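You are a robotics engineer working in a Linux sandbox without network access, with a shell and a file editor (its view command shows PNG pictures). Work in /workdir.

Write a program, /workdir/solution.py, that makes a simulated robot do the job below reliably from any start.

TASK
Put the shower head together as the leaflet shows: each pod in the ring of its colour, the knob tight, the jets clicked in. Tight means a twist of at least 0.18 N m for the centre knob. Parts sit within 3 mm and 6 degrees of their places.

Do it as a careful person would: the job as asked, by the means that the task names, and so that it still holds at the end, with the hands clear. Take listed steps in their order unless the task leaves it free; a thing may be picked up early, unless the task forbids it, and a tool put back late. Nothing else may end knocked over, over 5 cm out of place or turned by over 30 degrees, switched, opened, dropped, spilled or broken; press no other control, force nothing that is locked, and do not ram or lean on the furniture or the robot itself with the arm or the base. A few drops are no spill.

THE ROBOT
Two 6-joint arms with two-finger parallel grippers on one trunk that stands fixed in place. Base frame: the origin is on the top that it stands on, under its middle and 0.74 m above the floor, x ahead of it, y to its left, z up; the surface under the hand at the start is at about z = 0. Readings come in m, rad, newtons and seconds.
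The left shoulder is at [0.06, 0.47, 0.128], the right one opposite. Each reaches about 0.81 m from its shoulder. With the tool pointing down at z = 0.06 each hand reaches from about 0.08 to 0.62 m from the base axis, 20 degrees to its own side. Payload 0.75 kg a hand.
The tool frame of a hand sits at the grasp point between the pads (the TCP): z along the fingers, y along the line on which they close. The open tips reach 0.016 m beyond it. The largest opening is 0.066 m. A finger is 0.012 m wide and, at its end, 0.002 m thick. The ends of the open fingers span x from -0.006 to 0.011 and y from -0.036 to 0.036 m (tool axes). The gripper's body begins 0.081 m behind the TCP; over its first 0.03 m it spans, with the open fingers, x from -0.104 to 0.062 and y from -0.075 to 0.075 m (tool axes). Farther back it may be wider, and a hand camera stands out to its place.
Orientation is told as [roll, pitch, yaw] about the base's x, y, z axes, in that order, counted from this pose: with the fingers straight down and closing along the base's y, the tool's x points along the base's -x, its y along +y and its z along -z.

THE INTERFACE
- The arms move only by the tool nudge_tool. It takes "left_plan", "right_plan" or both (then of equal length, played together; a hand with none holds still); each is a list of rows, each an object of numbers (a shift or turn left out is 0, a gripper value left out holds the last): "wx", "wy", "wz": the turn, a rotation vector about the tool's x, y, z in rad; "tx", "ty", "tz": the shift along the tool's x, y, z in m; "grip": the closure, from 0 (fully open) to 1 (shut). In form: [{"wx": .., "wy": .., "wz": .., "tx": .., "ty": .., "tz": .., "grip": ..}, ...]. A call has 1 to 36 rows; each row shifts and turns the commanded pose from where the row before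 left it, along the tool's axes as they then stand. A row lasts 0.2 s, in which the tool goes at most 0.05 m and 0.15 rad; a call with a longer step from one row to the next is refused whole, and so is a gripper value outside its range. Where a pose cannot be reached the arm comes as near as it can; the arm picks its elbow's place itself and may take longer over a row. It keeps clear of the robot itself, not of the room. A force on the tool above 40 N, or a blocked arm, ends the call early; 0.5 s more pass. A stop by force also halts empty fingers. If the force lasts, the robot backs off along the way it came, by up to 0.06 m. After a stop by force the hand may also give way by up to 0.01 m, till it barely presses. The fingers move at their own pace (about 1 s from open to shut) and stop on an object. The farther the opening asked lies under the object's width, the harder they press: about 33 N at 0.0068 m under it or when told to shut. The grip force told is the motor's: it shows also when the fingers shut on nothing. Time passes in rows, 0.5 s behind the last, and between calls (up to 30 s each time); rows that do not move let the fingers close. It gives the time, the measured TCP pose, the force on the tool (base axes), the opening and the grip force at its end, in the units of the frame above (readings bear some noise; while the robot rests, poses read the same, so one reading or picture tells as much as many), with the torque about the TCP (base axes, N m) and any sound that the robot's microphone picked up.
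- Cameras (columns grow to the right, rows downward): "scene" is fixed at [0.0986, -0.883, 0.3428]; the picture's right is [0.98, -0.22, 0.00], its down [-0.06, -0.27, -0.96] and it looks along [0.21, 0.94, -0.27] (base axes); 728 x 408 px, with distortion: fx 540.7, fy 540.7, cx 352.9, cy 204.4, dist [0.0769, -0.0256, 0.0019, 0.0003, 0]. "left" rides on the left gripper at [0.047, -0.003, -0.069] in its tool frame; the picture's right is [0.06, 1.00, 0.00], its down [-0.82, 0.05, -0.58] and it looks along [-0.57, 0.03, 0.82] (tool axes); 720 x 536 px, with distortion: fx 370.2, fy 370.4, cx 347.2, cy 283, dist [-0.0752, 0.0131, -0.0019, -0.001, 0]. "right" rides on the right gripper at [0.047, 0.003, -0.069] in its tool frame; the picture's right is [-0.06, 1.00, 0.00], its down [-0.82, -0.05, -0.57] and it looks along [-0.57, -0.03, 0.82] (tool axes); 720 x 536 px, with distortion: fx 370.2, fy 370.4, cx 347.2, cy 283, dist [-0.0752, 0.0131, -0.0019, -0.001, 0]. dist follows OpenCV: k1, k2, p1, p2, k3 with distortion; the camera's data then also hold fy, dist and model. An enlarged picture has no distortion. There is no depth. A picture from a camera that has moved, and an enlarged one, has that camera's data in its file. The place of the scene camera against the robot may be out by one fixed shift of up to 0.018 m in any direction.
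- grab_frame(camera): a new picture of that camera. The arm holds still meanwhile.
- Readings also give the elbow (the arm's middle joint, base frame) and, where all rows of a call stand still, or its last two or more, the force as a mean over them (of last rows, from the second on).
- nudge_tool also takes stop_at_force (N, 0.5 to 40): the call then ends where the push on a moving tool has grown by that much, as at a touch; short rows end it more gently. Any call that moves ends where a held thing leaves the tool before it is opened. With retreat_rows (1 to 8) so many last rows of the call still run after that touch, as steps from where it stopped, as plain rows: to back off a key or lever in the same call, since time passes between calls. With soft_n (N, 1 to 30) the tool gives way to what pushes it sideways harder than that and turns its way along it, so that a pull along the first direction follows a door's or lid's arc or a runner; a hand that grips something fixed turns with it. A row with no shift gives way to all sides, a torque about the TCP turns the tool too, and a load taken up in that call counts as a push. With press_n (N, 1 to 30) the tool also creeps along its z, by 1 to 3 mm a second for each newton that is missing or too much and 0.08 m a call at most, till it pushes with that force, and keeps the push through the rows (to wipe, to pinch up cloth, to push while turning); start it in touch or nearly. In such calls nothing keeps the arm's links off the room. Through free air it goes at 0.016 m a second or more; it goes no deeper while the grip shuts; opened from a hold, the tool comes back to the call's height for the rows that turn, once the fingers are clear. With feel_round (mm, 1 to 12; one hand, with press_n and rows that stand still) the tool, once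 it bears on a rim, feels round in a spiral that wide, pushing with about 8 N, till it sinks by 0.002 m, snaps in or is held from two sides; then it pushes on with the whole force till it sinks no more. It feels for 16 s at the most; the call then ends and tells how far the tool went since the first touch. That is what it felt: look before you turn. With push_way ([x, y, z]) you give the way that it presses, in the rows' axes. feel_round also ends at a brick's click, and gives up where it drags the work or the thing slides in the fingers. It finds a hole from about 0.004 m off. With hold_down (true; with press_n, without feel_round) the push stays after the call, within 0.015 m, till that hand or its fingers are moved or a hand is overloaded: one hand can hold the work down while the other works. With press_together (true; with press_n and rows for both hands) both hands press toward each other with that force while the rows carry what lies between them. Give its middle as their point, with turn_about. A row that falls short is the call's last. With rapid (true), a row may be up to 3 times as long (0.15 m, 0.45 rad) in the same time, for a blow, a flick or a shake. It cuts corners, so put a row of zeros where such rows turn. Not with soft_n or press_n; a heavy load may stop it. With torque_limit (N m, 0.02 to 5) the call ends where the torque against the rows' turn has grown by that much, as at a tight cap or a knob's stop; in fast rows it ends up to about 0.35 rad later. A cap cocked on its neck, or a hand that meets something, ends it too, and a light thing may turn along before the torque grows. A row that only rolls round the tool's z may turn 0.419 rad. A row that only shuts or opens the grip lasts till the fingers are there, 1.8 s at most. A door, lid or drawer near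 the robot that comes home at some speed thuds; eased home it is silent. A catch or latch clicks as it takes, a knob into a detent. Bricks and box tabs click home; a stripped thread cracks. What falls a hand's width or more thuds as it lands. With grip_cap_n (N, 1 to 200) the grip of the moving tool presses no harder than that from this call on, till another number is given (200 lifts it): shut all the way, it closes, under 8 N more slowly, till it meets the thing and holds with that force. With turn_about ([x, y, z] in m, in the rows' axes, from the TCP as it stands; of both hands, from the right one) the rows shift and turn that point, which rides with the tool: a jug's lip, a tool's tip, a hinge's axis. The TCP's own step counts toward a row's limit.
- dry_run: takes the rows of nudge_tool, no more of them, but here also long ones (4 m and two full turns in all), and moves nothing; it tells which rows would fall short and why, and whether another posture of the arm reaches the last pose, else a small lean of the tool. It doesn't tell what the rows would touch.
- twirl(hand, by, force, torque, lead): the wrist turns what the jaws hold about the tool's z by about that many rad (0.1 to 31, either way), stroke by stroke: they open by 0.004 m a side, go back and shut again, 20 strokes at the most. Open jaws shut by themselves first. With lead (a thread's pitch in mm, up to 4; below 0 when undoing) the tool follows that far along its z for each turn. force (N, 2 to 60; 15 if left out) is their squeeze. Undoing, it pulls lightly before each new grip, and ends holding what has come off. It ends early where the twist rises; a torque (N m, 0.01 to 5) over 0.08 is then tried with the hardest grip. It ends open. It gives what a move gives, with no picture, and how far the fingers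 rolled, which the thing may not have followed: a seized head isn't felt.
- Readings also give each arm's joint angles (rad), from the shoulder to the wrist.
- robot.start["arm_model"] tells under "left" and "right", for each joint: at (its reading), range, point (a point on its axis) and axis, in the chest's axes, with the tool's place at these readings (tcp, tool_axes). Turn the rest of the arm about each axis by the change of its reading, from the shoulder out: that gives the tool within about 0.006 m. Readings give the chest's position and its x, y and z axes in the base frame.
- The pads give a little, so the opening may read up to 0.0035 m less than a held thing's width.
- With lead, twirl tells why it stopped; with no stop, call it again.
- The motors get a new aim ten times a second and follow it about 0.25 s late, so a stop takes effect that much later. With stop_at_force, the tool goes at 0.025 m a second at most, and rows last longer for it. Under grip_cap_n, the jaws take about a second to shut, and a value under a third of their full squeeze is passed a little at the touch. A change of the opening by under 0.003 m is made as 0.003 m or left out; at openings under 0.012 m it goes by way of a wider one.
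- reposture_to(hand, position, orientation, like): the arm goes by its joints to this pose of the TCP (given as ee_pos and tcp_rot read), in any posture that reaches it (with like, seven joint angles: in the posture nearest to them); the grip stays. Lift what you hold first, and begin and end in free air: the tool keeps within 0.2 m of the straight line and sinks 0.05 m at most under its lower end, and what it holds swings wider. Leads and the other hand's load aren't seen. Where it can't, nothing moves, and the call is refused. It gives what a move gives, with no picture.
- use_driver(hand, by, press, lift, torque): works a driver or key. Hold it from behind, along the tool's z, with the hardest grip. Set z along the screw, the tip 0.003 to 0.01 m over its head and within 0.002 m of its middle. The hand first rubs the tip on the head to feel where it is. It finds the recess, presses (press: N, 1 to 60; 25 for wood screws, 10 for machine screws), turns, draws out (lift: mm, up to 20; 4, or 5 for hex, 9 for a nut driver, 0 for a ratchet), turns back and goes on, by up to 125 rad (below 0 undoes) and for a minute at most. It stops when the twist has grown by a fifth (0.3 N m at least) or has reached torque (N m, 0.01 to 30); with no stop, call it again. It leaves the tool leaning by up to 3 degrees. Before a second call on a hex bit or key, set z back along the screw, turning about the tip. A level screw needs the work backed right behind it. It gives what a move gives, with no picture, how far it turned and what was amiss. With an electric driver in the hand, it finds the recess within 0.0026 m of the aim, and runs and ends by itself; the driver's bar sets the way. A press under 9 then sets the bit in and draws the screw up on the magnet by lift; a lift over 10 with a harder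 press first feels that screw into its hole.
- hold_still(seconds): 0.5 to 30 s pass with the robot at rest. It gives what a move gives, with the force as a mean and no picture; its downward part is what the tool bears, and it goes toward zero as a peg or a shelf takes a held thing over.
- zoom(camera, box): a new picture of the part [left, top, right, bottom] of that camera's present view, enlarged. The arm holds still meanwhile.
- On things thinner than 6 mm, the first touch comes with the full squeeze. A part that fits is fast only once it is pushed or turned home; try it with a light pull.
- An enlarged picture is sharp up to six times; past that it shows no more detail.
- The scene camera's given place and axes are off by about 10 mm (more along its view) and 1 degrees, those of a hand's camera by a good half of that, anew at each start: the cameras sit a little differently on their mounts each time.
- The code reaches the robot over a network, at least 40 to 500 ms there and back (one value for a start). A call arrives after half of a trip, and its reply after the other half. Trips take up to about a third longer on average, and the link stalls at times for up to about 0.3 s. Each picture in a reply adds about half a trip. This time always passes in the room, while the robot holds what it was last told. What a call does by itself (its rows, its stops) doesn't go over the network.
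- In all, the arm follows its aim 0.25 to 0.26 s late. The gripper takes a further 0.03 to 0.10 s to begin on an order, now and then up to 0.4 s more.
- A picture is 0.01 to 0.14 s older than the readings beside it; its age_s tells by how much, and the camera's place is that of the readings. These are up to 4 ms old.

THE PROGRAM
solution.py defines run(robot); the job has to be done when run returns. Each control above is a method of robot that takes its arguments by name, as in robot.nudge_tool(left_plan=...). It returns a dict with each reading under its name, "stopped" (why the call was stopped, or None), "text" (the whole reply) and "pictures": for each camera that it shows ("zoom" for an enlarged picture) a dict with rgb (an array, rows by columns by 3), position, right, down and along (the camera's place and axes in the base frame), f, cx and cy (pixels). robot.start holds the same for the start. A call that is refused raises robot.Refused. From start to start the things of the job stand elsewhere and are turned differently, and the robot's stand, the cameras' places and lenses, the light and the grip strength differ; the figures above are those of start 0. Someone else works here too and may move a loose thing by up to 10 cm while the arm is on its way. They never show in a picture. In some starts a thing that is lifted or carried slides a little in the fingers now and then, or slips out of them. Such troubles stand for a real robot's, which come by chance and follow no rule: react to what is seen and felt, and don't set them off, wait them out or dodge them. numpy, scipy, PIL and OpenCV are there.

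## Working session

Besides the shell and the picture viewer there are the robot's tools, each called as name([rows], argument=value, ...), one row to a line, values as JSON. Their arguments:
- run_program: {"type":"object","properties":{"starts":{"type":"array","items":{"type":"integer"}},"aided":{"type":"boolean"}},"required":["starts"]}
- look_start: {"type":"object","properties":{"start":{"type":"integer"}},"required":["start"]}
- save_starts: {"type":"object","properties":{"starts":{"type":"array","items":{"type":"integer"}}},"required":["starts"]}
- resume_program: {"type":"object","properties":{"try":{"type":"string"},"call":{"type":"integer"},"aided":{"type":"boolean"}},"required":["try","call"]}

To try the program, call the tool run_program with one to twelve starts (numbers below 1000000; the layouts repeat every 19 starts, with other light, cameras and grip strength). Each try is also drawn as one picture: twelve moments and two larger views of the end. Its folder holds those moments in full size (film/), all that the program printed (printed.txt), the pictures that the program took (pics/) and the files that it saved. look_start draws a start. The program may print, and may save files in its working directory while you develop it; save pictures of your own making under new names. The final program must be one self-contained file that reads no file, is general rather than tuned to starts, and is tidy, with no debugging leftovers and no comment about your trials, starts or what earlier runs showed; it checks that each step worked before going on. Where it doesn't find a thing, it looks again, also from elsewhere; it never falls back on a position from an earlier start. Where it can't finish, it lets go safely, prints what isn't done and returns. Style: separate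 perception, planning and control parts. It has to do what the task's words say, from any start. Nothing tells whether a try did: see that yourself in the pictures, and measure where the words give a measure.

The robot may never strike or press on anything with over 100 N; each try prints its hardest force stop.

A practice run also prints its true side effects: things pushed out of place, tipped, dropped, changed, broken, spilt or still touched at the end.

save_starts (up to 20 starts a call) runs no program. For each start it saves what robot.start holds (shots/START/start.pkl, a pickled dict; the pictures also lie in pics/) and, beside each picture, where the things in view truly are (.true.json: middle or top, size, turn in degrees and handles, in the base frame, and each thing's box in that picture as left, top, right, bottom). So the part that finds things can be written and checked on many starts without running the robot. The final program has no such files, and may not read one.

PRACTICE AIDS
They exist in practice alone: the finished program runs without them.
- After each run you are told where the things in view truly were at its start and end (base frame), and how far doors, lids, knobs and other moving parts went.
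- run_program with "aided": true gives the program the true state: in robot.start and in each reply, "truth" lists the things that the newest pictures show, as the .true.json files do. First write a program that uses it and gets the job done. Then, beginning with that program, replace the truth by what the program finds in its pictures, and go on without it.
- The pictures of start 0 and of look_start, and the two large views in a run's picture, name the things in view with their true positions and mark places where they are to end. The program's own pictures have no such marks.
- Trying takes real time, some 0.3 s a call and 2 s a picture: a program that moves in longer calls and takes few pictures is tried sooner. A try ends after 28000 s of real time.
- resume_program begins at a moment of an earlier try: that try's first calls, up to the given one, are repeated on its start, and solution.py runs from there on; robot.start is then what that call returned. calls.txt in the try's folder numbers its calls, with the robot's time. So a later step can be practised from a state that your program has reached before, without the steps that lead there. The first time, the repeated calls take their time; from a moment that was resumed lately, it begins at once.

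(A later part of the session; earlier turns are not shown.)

View /workdir/v/a.jpg

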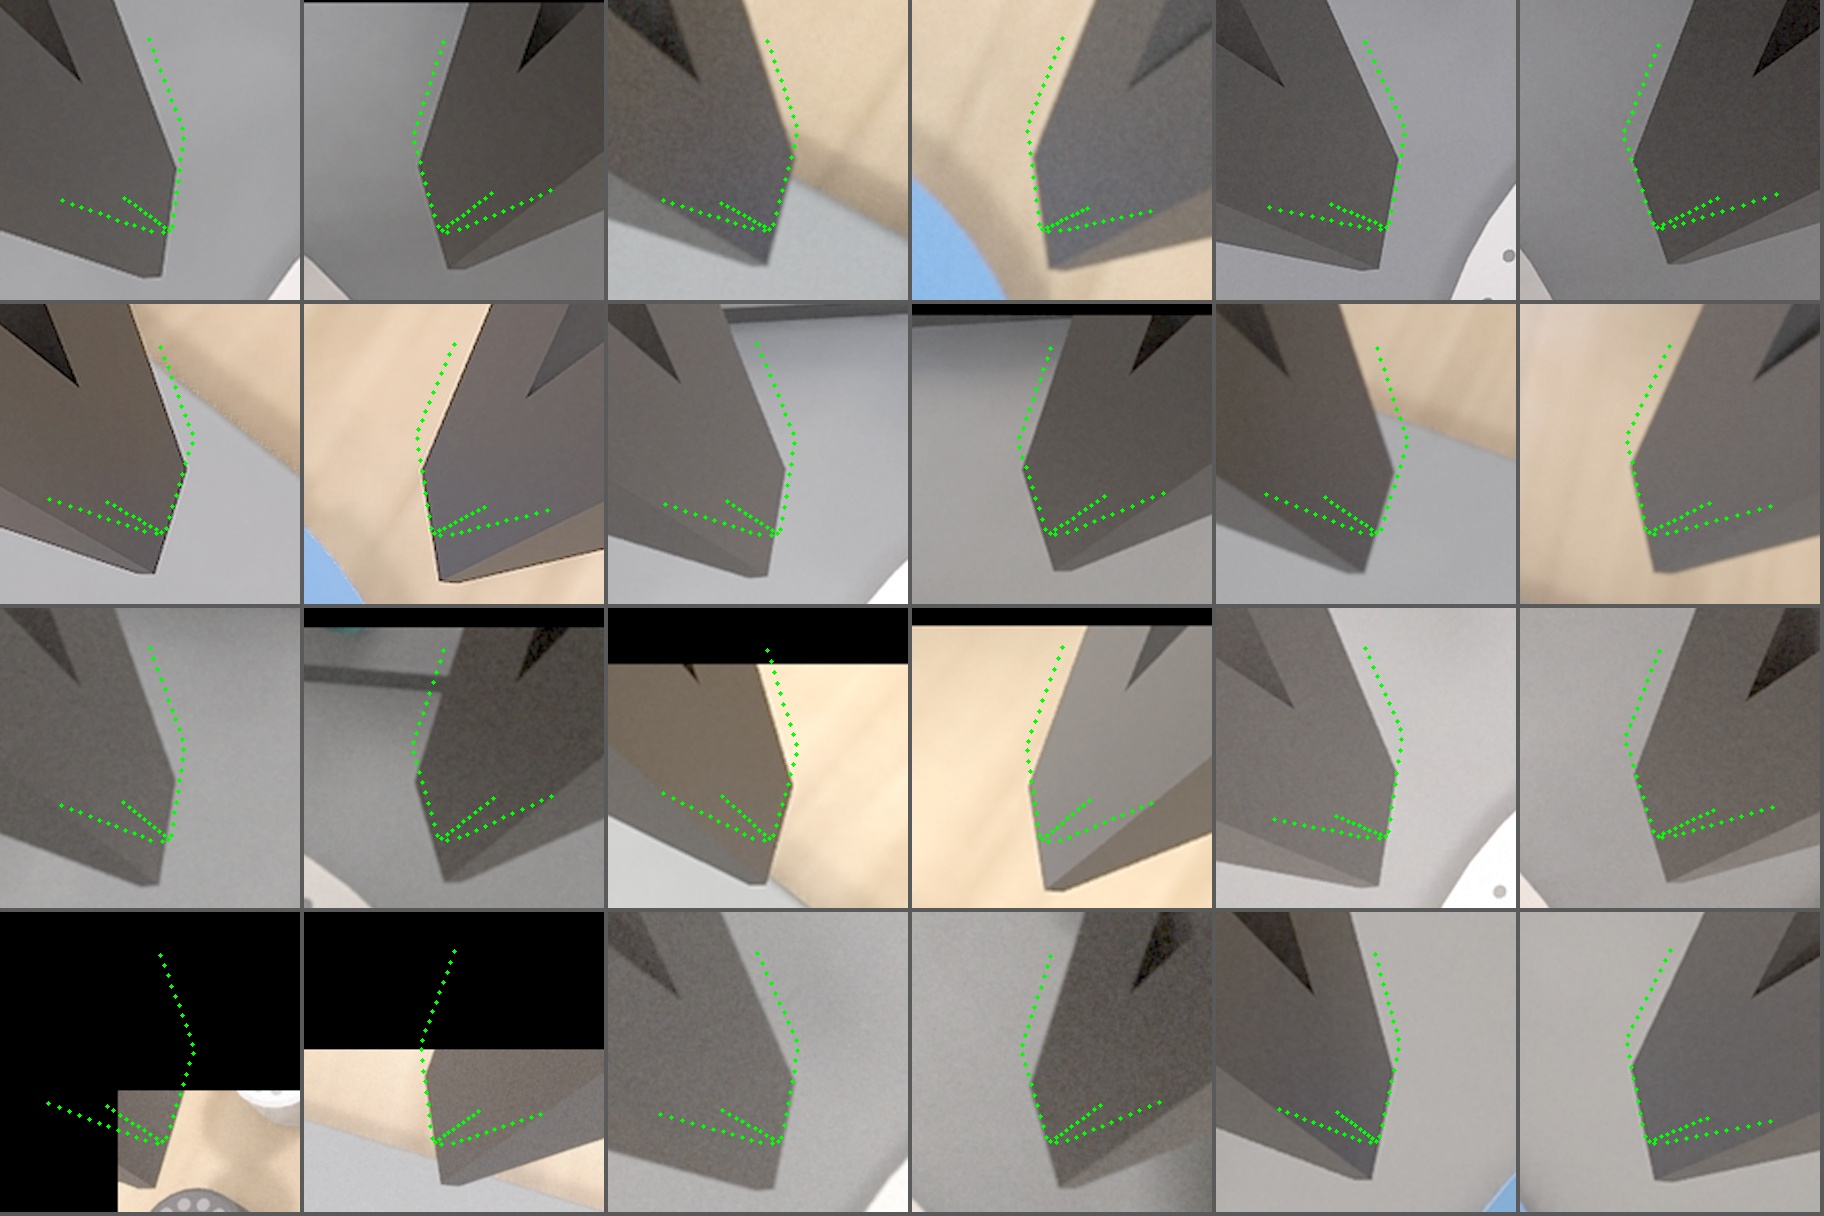

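```bash
cd /workdir && wc -l src/*.py exp/*.py && cat src/a_geometry.py
```

```text
  141 src/a_geometry.py
  134 src/b_shapes.py
  357 src/c_sight.py
   60 src/d_calib.py
  103 src/e_search.py
   90 exp/base.py
   29 exp/cal.py
   34 exp/dev.py
   12 exp/ds.py
   19 exp/e1.py
   32 exp/e2.py
   39 exp/e3.py
   78 exp/e4.py
   33 exp/k1.py
   31 exp/kin.py
   35 exp/m1.py
   16 exp/mont.py
   54 exp/plate.py
   52 exp/rz.py
   15 exp/t1.py
   20 exp/t10.py
   14 exp/t11.py
   15 exp/t2.py
   13 exp/t3.py
   28 exp/t4.py
   17 exp/t5.py
   34 exp/t6.py
   18 exp/t7.py
   19 exp/t8.py
    9 exp/t9.py
 1551 total
"""Put the shower head together as its leaflet shows.

The file is laid out in layers: geometry, the parts' shapes, perception,
planning, control, and last the job itself.  Lengths are metres and angles
radians; a pose is a 4 x 4 matrix in the base frame.
"""
import copy
from dataclasses import dataclass, field

import cv2
import numpy as np
from scipy import ndimage
from scipy.optimize import least_squares
from scipy.spatial.transform import Rotation

# =============================================================================
# Geometry
# =============================================================================

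MM = 0.001
DEG = np.pi / 180
X_AXIS, Y_AXIS, UP = np.eye(3)
FINGERS_DOWN = np.diag([-1.0, 1.0, -1.0])


class Setback(Exception):
    """A step did not work out; it may be tried again."""


def turn(vector):
    """The rotation matrix of a rotation vector."""
    return cv2.Rodrigues(np.asarray(vector, float))[0]


def turn_vector(axes):
    return Rotation.from_matrix(axes).as_rotvec()


def pose(position=(0, 0, 0), axes=np.eye(3)):
    result = np.eye(4)
    result[:3, :3], result[:3, 3] = axes, position
    return result


def inverse(frame):
    return pose(-frame[:3, :3].T @ frame[:3, 3], frame[:3, :3].T)


def carry(frame, points):
    """Points given in a frame, expressed in that frame's parent."""
    return np.asarray(points) @ frame[:3, :3].T + frame[:3, 3]


def shifted(frame, shift):
    return pose(frame[:3, 3] + shift, frame[:3, :3])


def unit(vectors):
    return vectors / (np.linalg.norm(vectors, axis=-1, keepdims=True) + 1e-12)


def wrap(angle, period=2 * np.pi):
    return (angle + period / 2) % period - period / 2


def heading(vector):
    return np.arctan2(vector[1], vector[0])


def tilt(frame):
    """The angle between a frame's z axis and the vertical."""
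    return np.arccos(np.clip(frame[2, 2], -1, 1))


def apart(a, b):
    """The level distance between two points."""
    return np.hypot(a[0] - b[0], a[1] - b[1])


def axes_along(axis):
    """The least rotation that takes z to the given direction."""
    normal = np.cross(UP, axis)
    about = unit(normal) if np.linalg.norm(normal) > 1e-9 else X_AXIS
    return turn(about * np.arctan2(np.linalg.norm(normal), axis[2]))


def tool_axes(yaw, lean=0.0):
    """Fingers down, the camera looking toward `yaw`, the tips swung that way by `lean`."""
    return turn(UP * yaw) @ turn(Y_AXIS * -lean) @ FINGERS_DOWN


def circle(radius, count, phase=0.0):
    """Points evenly spaced on a circle about the origin, as rows of x, y."""
    angles = (np.arange(count) + phase) * 2 * np.pi / count
    return radius * np.c_[np.cos(angles), np.sin(angles)]


class Linkage:
    """One arm's kinematics.  Joints: waist, shoulder, elbow, twist, pitch, roll.

    Shoulder and elbow are counted between the lines that join the joints' axes.
    """

    LOW = np.array([-2.9, -1.5, 0.22, -1.35, 0.3, -2.9])
    HIGH = np.array([2.9, 1.38, 2.84, 1.35, 2.15, 2.9])

    def __init__(self, model, chest):
        points = np.array(model["point"])
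        self.shoulder = points[1] + chest
        self.upper = np.linalg.norm(points[3] - points[1])
        self.fore = np.linalg.norm(points[5] - points[3])
        self.hand = np.linalg.norm(model["tcp"] - points[5])

    def forward(self, joints):
        waist = turn(UP * joints[0])
        upper = waist @ turn(Y_AXIS * joints[1])
        fore = upper @ turn(Y_AXIS * joints[2])
        tool = fore @ turn(UP * joints[3]) @ turn(Y_AXIS * joints[4]) @ turn(UP * joints[5])
        reach = upper[:, 2] * self.upper + fore[:, 2] * self.fore + tool[:, 2] * self.hand
        return pose(self.shoulder + reach, tool)

    def joints(self, tool):
        """The joint angles of a tool pose; out of reach, the elbow comes out straight."""
        wrist = tool[:3, 3] - tool[:3, 2] * self.hand - self.shoulder
        cosine = (wrist @ wrist - self.upper**2 - self.fore**2) / (2 * self.upper * self.fore)
        elbow = np.arccos(np.clip(cosine, -1, 1))
        slope = np.arctan2(np.hypot(wrist[0], wrist[1]), wrist[2])
        shoulder = slope - np.arctan2(self.fore * np.sin(elbow), self.upper + self.fore * np.cos(elbow))
        waist = heading(wrist)
        rest = (turn(UP * waist) @ turn(Y_AXIS * (shoulder + elbow))).T @ tool[:3, :3]
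        return np.array([waist, shoulder, elbow, heading(rest[:, 2]), np.arccos(np.clip(rest[2, 2], -1, 1)),
                         np.arctan2(rest[2, 1], -rest[2, 0])])

    def allows(self, joints):
        return bool(np.all((joints > self.LOW) & (joints < self.HIGH)))

    def bearing(self, point):
        """The direction from the shoulder to a point."""
        return heading(np.asarray(point) - self.shoulder)
```

```bash
cd /workdir && cat src/b_shapes.py
```

```text
# =============================================================================
# The parts' shapes (in millimetres; z is the axis, and points up when fitted)
# =============================================================================

@dataclass
class Edges:
    """Points on a thing's edges, each with the direction of its edge."""

    points: np.ndarray
    tangents: np.ndarray

    def __add__(self, other):
        return Edges(np.vstack([self.points, other.points]), np.vstack([self.tangents, other.tangents]))

    def __getitem__(self, chosen):
        return Edges(self.points[chosen], self.tangents[chosen])

    def __len__(self):
        return len(self.points)

    def carried(self, frame):
        return Edges(carry(frame, self.points), self.tangents @ frame[:3, :3].T)


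NO_EDGES = Edges(np.zeros((0, 3)), np.zeros((0, 3)))


def round_edges(radius, height, count, centres=((0, 0),)):
    """Level circles about each of the centres."""
    rim = circle(1.0, count, 0.5)
    points = (np.asarray(centres)[:, None] + radius * rim).reshape(-1, 2)
    tangents = np.tile(np.c_[-rim[:, 1], rim[:, 0], np.zeros(count)], (len(centres), 1))
    return Edges(np.c_[points, np.full(len(points), height)] * MM, tangents)


def straight_edges(corners, step=0.7):
    """The lines from each corner to the next."""
    edges = NO_EDGES
    for start, end in zip(np.array(corners[:-1], float), np.array(corners[1:], float)):
        count = max(int(np.linalg.norm(end - start) / step), 1)
        points = start + np.outer((np.arange(count) + 0.5) / count, end - start)
        edges += Edges(points * MM, np.tile(unit(end - start), (count, 1)))
    return edges


def notch_edges(inner, outer, half_width, height):
    return straight_edges([(outer, -half_width, height), (inner, -half_width, height),
                           (inner, half_width, height), (outer, half_width, height)], 0.3)


class Shape:
    """A turned body, given by its profile of (radius, height), with marks on it.

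    The marks repeat after `period` about the axis; the key, on the +x side, is there once.
    """

    CELL = 0.1 * MM
    RAY_STEPS = np.geomspace(0.5 * MM, 0.11, 40)

    def __init__(self, profile, marks=NO_EDGES, period=0.0, key=NO_EDGES, unseen=()):
        self.profile = np.array(profile, float) * MM
        self.radius, self.height = self.profile.max(axis=0)
        self.middle = UP * self.height / 2
        self.marks, self.period, self.key = marks, period, key
        self.step = self.radius / 12
        self.rims = sum((round_edges(r, z, int(2 * np.pi * r * MM / self.step) + 8)
                         for r, z in profile if r > 0 and (r, z) not in unseen), NO_EDGES)
        self.walls = np.array([(r, z) for (r, low), (r_next, high) in zip(self.profile, self.profile[1:])
                               if r == r_next and high > low
                               for z in np.arange(low + self.step / 2, high, self.step)])
        section = np.zeros((int(self.height / self.CELL) + 3, int(self.radius / self.CELL) + 3), np.uint8)
        cv2.fillPoly(section, [np.round(self.profile / self.CELL + (0, 1)).astype(np.int32)], 1)
        self.section = cv2.erode(section, np.ones((3, 3), np.uint8)) > 0

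    def contains(self, points):
        rows = np.clip(np.round(points[..., 2] / self.CELL + 1), 0, len(self.section) - 1)
        columns = np.minimum(np.round(np.hypot(points[..., 0], points[..., 1]) / self.CELL), self.section.shape[1] - 1)
        return self.section[rows.astype(int), columns.astype(int)]

    def hides(self, points, eye):
        """Which points this body hides from the eye, all in its own frame."""
        rays = unit(eye - points)
        return self.contains(points[:, None] + rays[:, None] * self.RAY_STEPS[:, None]).any(axis=1)

    def outline(self, eye):
        """The rims, and the lines along which the eye grazes the walls."""
        edges = self.rims
        radii, heights = self.walls[self.walls[:, 0] < np.hypot(eye[0], eye[1])].T
        for side in (-1, 1):
            angles = heading(eye) + side * np.arccos(radii / np.hypot(eye[0], eye[1]))
            edges += Edges(np.c_[radii * np.cos(angles), radii * np.sin(angles), heights], np.tile(UP, (len(radii), 1)))
        return edges


def spray_plate_marks():
    holes = circle(JET_CIRCLE / MM, 4, 0.5)
    dots = np.vstack([circle(radius, count, 0.5) for radius, count in ((19, 16), (27, 20), (36, 28), (46, 36))])
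    clear = np.linalg.norm(dots[:, None] - np.vstack([holes, (49, 0)]), axis=2).min(axis=1) > 8.7
    return round_edges(1.0, 4.2, 6, dots[clear]) + round_edges(4.3, 4, 16, holes)


def rotor_marks():
    vane = straight_edges([(14, -1, 11), (23, -1, 11), (23, 1, 11), (14, 1, 11)], 1.5)
    return sum((vane.carried(pose(axes=turn(UP * k * np.pi / 6))) for k in range(12)), NO_EDGES)


def ring_marks():
    small, *large = np.roll(circle(RING_CIRCLE / MM, 4), 2, axis=0)
    return (round_edges(7.3, 11, 24, [small]) + round_edges(9.8, 11.3, 24, [small])
            + round_edges(11.35, 11, 32, large) + round_edges(13.8, 11.4, 32, large))


def rib_edges():
    return straight_edges([(43.3, -2, 22), (43.3, -2, 43), (43.3, 2, 43), (43.3, 2, 22)], 1.0)


RING_CIRCLE = 29 * MM
JET_CIRCLE = 34 * MM

POD = Shape([(0, 0), (10, 0), (11, 1), (11, 15), (10, 16), (0, 16)],
            round_edges(1.2, 16, 8, np.vstack([(0, 0), circle(4, 6), circle(7.6, 12)])), np.pi / 3)
LIMITER = Shape([(0, 0), (6, 0), (7, 1), (7, 15), (6, 16), (0, 16)], round_edges(1, 16, 8, circle(3.7, 6)), np.pi / 3)
JET = Shape([(0, 0), (3, 0), (4, 1), (4, 4), (6.5, 4), (6.5, 13.5), (5, 15), (0, 15)], round_edges(1.3, 15.2, 20))
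KNOB = Shape([(0, 0), (14.5, 0), (14.5, 15), (12.5, 17), (0, 17)])
ROTOR = Shape([(11.4, 0), (14, 0), (14, 10.5), (13.5, 11), (11.4, 11), (10.3, 10), (10.3, 1)], rotor_marks(), np.pi / 6,
              unseen=[(14, 0), (14, 10.5)])
CHANNEL_PLATE = Shape([(6.3, 0), (47.1, 0), (47.1, 4), (10, 4), (10, 15.5), (9.5, 16), (6.4, 16), (5.25, 15), (5.25, 1.2)],
                      round_edges(2.6, 4.2, 20, circle(34, 12, 0.5)), np.pi / 6, notch_edges(42.3, 47, 2.7, 4))
SPRAY_PLATE = Shape([(6.3, 0), (51.9, 0), (51.9, 4), (12, 4), (12, 13.5), (11.5, 14), (6.4, 14), (5.2, 13), (5.2, 1.1)], spray_plate_marks(), np.pi / 2, notch_edges(42.5, 52, 2.7, 4))
BOWL = Shape([(0, 0), (52, 0), (52, 38.5), (51.5, 39), (49, 39), (48, 38), (48, 22), (45, 22), (45, 6), (5, 6),
              (5, 51), (4, 52), (3, 52), (3, 63), (2, 64), (0, 64)],
             ring_marks(), 2 * np.pi, rib_edges(), unseen=[(52, 0), (51.5, 39), (4, 52), (3, 52)])
```

```bash
cd /workdir && cat src/c_sight.py
```

```text
# =============================================================================
# Perception: pictures
# =============================================================================

class Calibration:
    """How an arm truly stands against its readings: joint offsets, then the camera's shift and turn."""

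    SPREAD = np.r_[np.full(6, 2 * DEG), np.full(3, 6 * MM), np.full(3, 0.5 * DEG)]

    def __init__(self, linkage, mount):
        self.linkage, self.given_mount = linkage, mount
        self.errors = np.zeros(12)

    @property
    def offsets(self):
        return self.errors[:6]

    @property
    def mount(self):
        return pose(self.given_mount[:3, 3] + self.errors[6:9], turn(self.errors[9:]) @ self.given_mount[:3, :3])

    def tool(self, joints):
        return self.linkage.forward(joints + self.offsets)

    def camera(self, joints):
        return self.tool(joints) @ self.mount


def given_camera(picture):
    axes = np.array([picture["right"], picture["down"], picture["along"]]).T
    return pose(picture["position"], Rotation.from_matrix(axes).as_matrix())


def finger_corners(gap):
    """The corners of each finger in the tool frame."""
    one = np.array([(x, gap / 2 + y, z) for z, xs, ys in ((0.016, (-0.005, 0.005), (0, 0.0015)),
                                                         (-0.06, (-0.028, 0.023), (0.005, 0.032)))
                    for x in xs for y in ys])
    return one, one * (1, -1, 1)


class View:
    """An enlarged picture of a hand camera, with the arm's joint readings."""

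    DIRECTIONS = 12
    FAINT = 0.012
    TONES = np.array([[0.3, 0.5, 0.2], [1.2, -1.2, 0.0], [0.5, 0.5, -1.0]], np.float32)

    def __init__(self, picture, calibration, gap):
        self.calibration, self.gap = calibration, gap
        self.joints = calibration.linkage.joints(given_camera(picture) @ inverse(calibration.given_mount))
        self.focal, self.centre = picture["f"], np.array([picture["cx"], picture["cy"]])
        tones = cv2.transform(np.log(picture["rgb"].astype(np.float32) + 20), self.TONES)
        self.tones = cv2.GaussianBlur(tones, (0, 0), 1.0)
        self.layers = {}
        self.update()
        self.open = np.ones(tones.shape[:2], np.uint8)
        for corners in finger_corners(gap):
            hull = cv2.convexHull(self.project(carry(self.tool, corners)).astype(np.int32))
            cv2.fillConvexPoly(self.open, hull, 0)
        self.open = cv2.erode(self.open, np.ones((3, 3), np.uint8), iterations=int(self.focal / 120), borderValue=1)
        self.open[[0, -1]] = self.open[:, [0, -1]] = 0

    def update(self):
        """Take up the calibration as it now stands."""
        self.tool = self.calibration.tool(self.joints)
        self.camera = self.tool @ self.calibration.mount
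        self.eye = self.camera[:3, 3]

    def cropped(self, point, radius):
        """The part of the picture round a point."""
        reach = int(radius * self.scale(point))
        corner = np.clip(self.project(point).astype(int) - reach, 0, np.array(self.open.shape[::-1]) - 8)
        window = np.s_[corner[1]:corner[1] + 2 * reach, corner[0]:corner[0] + 2 * reach]
        part = copy.copy(self)
        part.centre, part.layers = self.centre - corner, {}
        part.tones, part.open = self.tones[window].copy(), np.pad(self.open[window][1:-1, 1:-1], 1)
        return part

    def project(self, points):
        local = (points - self.eye) @ self.camera[:3, :3]
        return self.focal * local[..., :2] / np.maximum(local[..., 2:], MM) + self.centre

    def rays(self, pixels):
        flat = (pixels - self.centre) / self.focal
        return unit(np.concatenate([flat, np.ones_like(flat[..., :1])], axis=-1) @ self.camera[:3, :3].T)

    def on_level(self, pixels, height):
        rays = self.rays(pixels)
        return self.eye + rays * (height - self.eye[2]) / np.minimum(rays[..., 2:], -1e-3)

    def scale(self, point):
        """Pixels to the metre at a point."""
        return self.focal / max((point - self.eye) @ self.camera[:3, 2], MM)

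    def at(self, image, pixels):
        columns, rows = np.clip(np.round(pixels), 0, np.array(image.shape[1::-1]) - 1).astype(int).T
        return image[rows.T, columns.T]

    def shows(self, points):
        return self.at(self.open, self.project(points)) > 0

    def trace(self, edges):
        """Where edges fall in the picture, and their normals there."""
        pixels = self.project(edges.points)
        along = unit(self.project(edges.points + edges.tangents * 0.1 * MM) - pixels)
        return pixels, along[:, ::-1] * (1, -1)

    def clearness(self, slope):
        """How surely a slope of tone is an edge, from 0 to 1."""
        return slope**2 / (slope**2 + self.FAINT**2)

    def direction(self, normals):
        return np.round(np.arctan2(normals[:, 1], normals[:, 0]) / np.pi * self.DIRECTIONS).astype(int) % self.DIRECTIONS

    def edge_layers(self, cell):
        """For each direction, a map of the picture's edges in cells of so many pixels."""
        if not self.layers:
            across, down = (cv2.Sobel(self.tones, cv2.CV_32F, *order, scale=1 / 8) for order in ((1, 0), (0, 1)))
            a, b = (across**2 - down**2).sum(axis=2), 2 * (across * down).sum(axis=2)
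            slope, angle = np.hypot(a, b) ** 0.5, np.arctan2(b, a) / 2
            rows, columns = np.indices(slope.shape, np.float32)
            sides = [cv2.remap(slope, columns + k * np.cos(angle), rows + k * np.sin(angle), cv2.INTER_LINEAR) for k in (-1, 1)]
            rows, columns = np.nonzero((slope >= np.maximum(*sides)) & (slope > self.FAINT / 2) & (self.open > 0))
            self.layers[0] = rows, columns, angle[rows, columns], self.clearness(slope[rows, columns])
        if cell not in self.layers:
            rows, columns, angles, strength = self.layers[0]
            layers = np.zeros((self.DIRECTIONS, *(np.array(self.open.shape) // cell + 1)), np.float32)
            for k, layer in enumerate(layers):
                aligned = np.exp(-(wrap(angles - k * np.pi / self.DIRECTIONS, np.pi) / (16 * DEG)) ** 2)
                np.maximum.at(layer, (rows // cell, columns // cell), strength * aligned)
                layer[:] = np.minimum(2 * cv2.GaussianBlur(layer, (0, 0), 0.8), 1)
                layer -= cv2.blur(layer, (11, 11)) / 2
            self.layers[cell] = layers
        return self.layers[cell]

    def votes(self, edges, cell, reach):
        """How well the edges match when shifted by up to `reach` cells each way."""
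        layers = self.edge_layers(cell)
        pixels, normals = self.trace(edges)
        total = np.zeros((2 * reach + 1, 2 * reach + 1), np.float32)
        for k, (column, row) in zip(self.direction(normals), ((pixels + 0.5) // cell - reach).astype(int)):
            window = layers[k, max(row, 0):max(row + len(total), 0), max(column, 0):max(column + len(total), 0)]
            top, left = max(-row, 0), max(-column, 0)
            total[top:top + window.shape[0], left:left + window.shape[1]] += window
        return total

    def nearest_edges(self, pixels, normals, spread):
        """For each pixel, the way along its normal to the likeliest edge, and that edge's worth."""
        reach = int(2.5 * spread) + 3
        steps = np.arange(-reach, reach + 1)
        line = pixels[:, None] + normals[:, None] * steps[:, None]
        aside = 1.2 * normals[:, None, ::-1] * (1, -1)
        left, middle, right = (cv2.remap(self.tones, (line + k * aside).astype(np.float32), None, cv2.INTER_LINEAR,
                                         borderMode=cv2.BORDER_REPLICATE) for k in (-1, 0, 1))
        profile = (left + middle + right) / 3
        slope = np.linalg.norm(profile[:, 2:] - profile[:, :-2], axis=2) / 2
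        crosswise = np.linalg.norm(left - right, axis=2)[:, 2:-2] / 2.4
        before, peak, after = slope[:, :-2], slope[:, 1:-1], slope[:, 2:]
        ways = steps[2:-2] + np.clip((after - before) / (2 * (2 * peak - before - after) + 1e-9), -0.5, 0.5)
        worth = (peak >= np.maximum(before, after)) * self.clearness(np.maximum(peak - 1.5 * crosswise, 0))
        worth *= np.exp(-(ways / spread) ** 2 / 2)
        best = np.arange(len(pixels)), worth.argmax(axis=1)
        return ways[best], worth[best]


# =============================================================================
# Perception: fitting a shape to pictures
# =============================================================================

OUTLINE, MARKS, KEY = ("outline",), ("marks",), ("key",)
ALL_EDGES = OUTLINE + MARKS + KEY


@dataclass
class Body:
    """A shape at a pose."""

    shape: Shape
    frame: np.ndarray
    score: float = 0.0

    @property
    def middle(self):
        return carry(self.frame, self.shape.middle)

    @property
    def axis(self):
        return self.frame[:3, 2]

    def moved(self, change):
        """Shifted by change[:3] and turned about its middle by change[3:]."""
        axes = turn(change[3:]) @ self.frame[:3, :3]
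        return body_at(self.shape, self.middle + change[:3], axes)

    def hides(self, points, eye):
        back = inverse(self.frame)
        return self.shape.hides(carry(back, points), carry(back, eye))

    def spun(self, angle):
        return Body(self.shape, self.frame @ pose(axes=turn(UP * angle)))

    def edges(self, view, kinds, covers=()):
        """The edges of these kinds, in the shape's frame, that the view should show."""
        eye = carry(inverse(self.frame), view.eye)
        edges = sum((self.shape.outline(eye) if kind == "outline" else getattr(self.shape, kind) for kind in kinds), NO_EDGES)
        points = carry(self.frame, edges.points)
        seen = view.shows(points) & ~self.shape.hides(edges.points, eye)
        for cover in covers:
            seen &= ~cover.hides(points, view.eye)
        return edges[seen]


def body_at(shape, middle, axes=np.eye(3)):
    return Body(shape, pose(middle - axes @ shape.middle, axes))


@dataclass
class Matches:
    """Points of a shape, each paired with an edge line in one view."""

    view: View
    points: np.ndarray
    pixels: np.ndarray
    normals: np.ndarray
    worth: np.ndarray

    def misses(self, frame):
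        """The weighted distances from the lines, in metres at the body."""
        gaps = ((self.view.project(carry(frame, self.points)) - self.pixels) * self.normals).sum(axis=1)
        return gaps * np.sqrt(self.worth) / self.view.scale(frame[:3, 3])


def match(body, view, spread, kinds=ALL_EDGES, covers=()):
    edges = body.edges(view, kinds, covers)
    pixels, normals = view.trace(edges.carried(body.frame))
    ways, worth = np.zeros((2, len(edges)))
    if len(edges):
        ways, worth = view.nearest_edges(pixels, normals, max(spread * view.scale(body.middle), 0.8))
    return Matches(view, edges.points, pixels + ways[:, None] * normals, normals, worth)


def edge_worth(body, views, kinds=ALL_EDGES, covers=()):
    """How well the views bear out each of a body's edge points, from 0 to 1."""
    return np.concatenate([match(body, view, 0.3 * MM, kinds, covers).worth for view in views])


def agreement(body, views, kinds=ALL_EDGES, covers=()):
    worth = edge_worth(body, views, kinds, covers)
    return worth.sum() / (len(worth) + 10)


def refine(body, views, spreads, kinds=ALL_EDGES, covers=(), tilting=True):
    """Draw a body onto the edges near it, looking as far as `spreads` says (mm) in each round."""
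    units = np.r_[np.ones(3), np.full(3, 1 / body.shape.radius)]
    free = np.array([True, True, True, tilting, tilting, True])
    for spread in spreads:
        matches = [match(body, view, spread * MM, kinds, covers) for view in views]

        def misses(change):
            frame = body.moved(change * units).frame
            return np.concatenate([found.misses(frame) for found in matches])

        now = misses(np.zeros(6))
        slopes = np.array([(misses(step * 1e-5) - now) / 1e-5 for step in np.eye(6)[free]])
        change = np.zeros(6)
        change[free] = -np.linalg.solve(slopes @ slopes.T + 0.02 * np.eye(free.sum()), slopes @ now)
        moved = body.moved(np.clip(change, -5 * spread * MM, 5 * spread * MM) * units)
        if kinds == OUTLINE:
            moved = body_at(body.shape, moved.middle, turn(np.cross(body.axis, moved.axis)) @ body.frame[:3, :3])
        body = moved
    return body


def best_shifts(bodies, views, shifts, cell, kinds=OUTLINE, covers=()):
    """Each body (they share one middle) moved by the shift that matches best; the best of them first."""
    middle = bodies[0].middle
    sizes = [max(int(round(cell * view.scale(middle))), 1) for view in views]
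    moves = [np.round((view.project(middle + shifts) - view.project(middle)) / size).astype(int)
             for view, size in zip(views, sizes)]
    results = []
    for body in bodies:
        total, count = np.zeros(len(shifts)), 10
        for view, size, cells in zip(views, sizes, moves):
            edges = body.edges(view, kinds, covers).carried(body.frame)
            reach = min(np.abs(cells).max(), 150)
            total += view.at(view.votes(edges, size, reach), cells + reach)
            count += len(edges)
        results.append(Body(body.shape, shifted(body.frame, shifts[total.argmax()]), total.max() / count))
    return sorted(results, key=lambda body: -body.score)


def spun_to_marks(body, views, covers=()):
    """The body turned about its axis to where its marks match best."""
    shape = body.shape
    if not shape.period:
        return body
    cell = shape.step / 6
    spins = np.arange(0, shape.period, cell / np.hypot(*shape.marks.points[:, :2].T).max())
    total = np.zeros(len(spins))
    for view in views:
        size = max(int(round(cell * view.scale(body.middle))), 1)
        layers = view.edge_layers(size)
        for k, spin in enumerate(spins):
            pixels, normals = view.trace(shape.marks.carried(body.spun(spin).frame))
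            columns, rows = np.clip((pixels + 0.5) // size, 0, np.array(layers.shape[:0:-1]) - 1).astype(int).T
            total[k] += layers[view.direction(normals), rows, columns].sum()
    return body.spun(spins[total.argmax()])


def spun_to_key(body, views):
    """Of the turns that keep the marks in place, the one where the key shows."""
    if not len(body.shape.key):
        return body
    choices = [body.spun(spin) for spin in np.arange(0, 2 * np.pi - 0.01, body.shape.period)]
    return max(choices, key=lambda choice: edge_worth(choice, views, KEY).sum())


def finish_fit(body, views, covers=(), tilting=True):
    """From a rough pose to a fine one: the outline first, then the marks and the key."""
    coarse = max(body.shape.radius / MM / 17, 1.0)
    body = refine(body, views, coarse * np.array([1, 0.7, 0.7, 0.5, 0.3, 0.3]), OUTLINE, covers, tilting)
    body = refine(spun_to_marks(body, views), views, (0.6, 0.5, 0.3, 0.3), OUTLINE + MARKS, covers, tilting)
    body = refine(spun_to_key(body, views), views, (0.2, 0.2), ALL_EDGES, covers, tilting)
    body.score = agreement(body, views, ALL_EDGES, covers)
    return body


def shift_grid(reach, step, heights=(0.0,)):
    level = np.arange(-round(reach / step), round(reach / step) + 1) * step
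    return np.stack(np.meshgrid(level, level, heights), axis=-1).reshape(-1, 3)


def attitudes(tilts):
    """Axes spread evenly round the vertical at each of these tilts (degrees)."""
    return [axes_along(np.r_[way, np.cos(slant * DEG)]) for slant in tilts
            for way in circle(np.sin(slant * DEG), max(int(14 * np.sin(slant * DEG) + 2), 1) if slant % 180 else 1)]


def fit_anyhow(shape, views, near, reach, tilts, covers=()):
    """The best fit of a shape within reach of a point, lying at any of these tilts."""
    cell = max(shape.radius / 20, 0.6 * MM)
    shifts = shift_grid(reach, cell, np.arange(-0.012, 0.0121, cell))
    guesses = best_shifts([body_at(shape, near, axes) for axes in attitudes(tilts)], views, shifts, cell, covers=covers)
    fits = [finish_fit(guess, views, covers) for guess in guesses[:4]]
    best = max(fits, key=lambda body: evidence(body, views, covers))
    if 180 in tilts:
        flipped = finish_fit(best.moved(np.r_[0, 0, 0, best.frame[:3, 0] * np.pi]), views, covers)
        best = max(best, flipped, key=lambda body: evidence(body, views, covers))
    return best


def evidence(body, views, covers=()):
    """Edges that are there speak for a pose, and those that are missing against it."""
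    return (edge_worth(body, views, ALL_EDGES, covers) - 0.3).sum()
```

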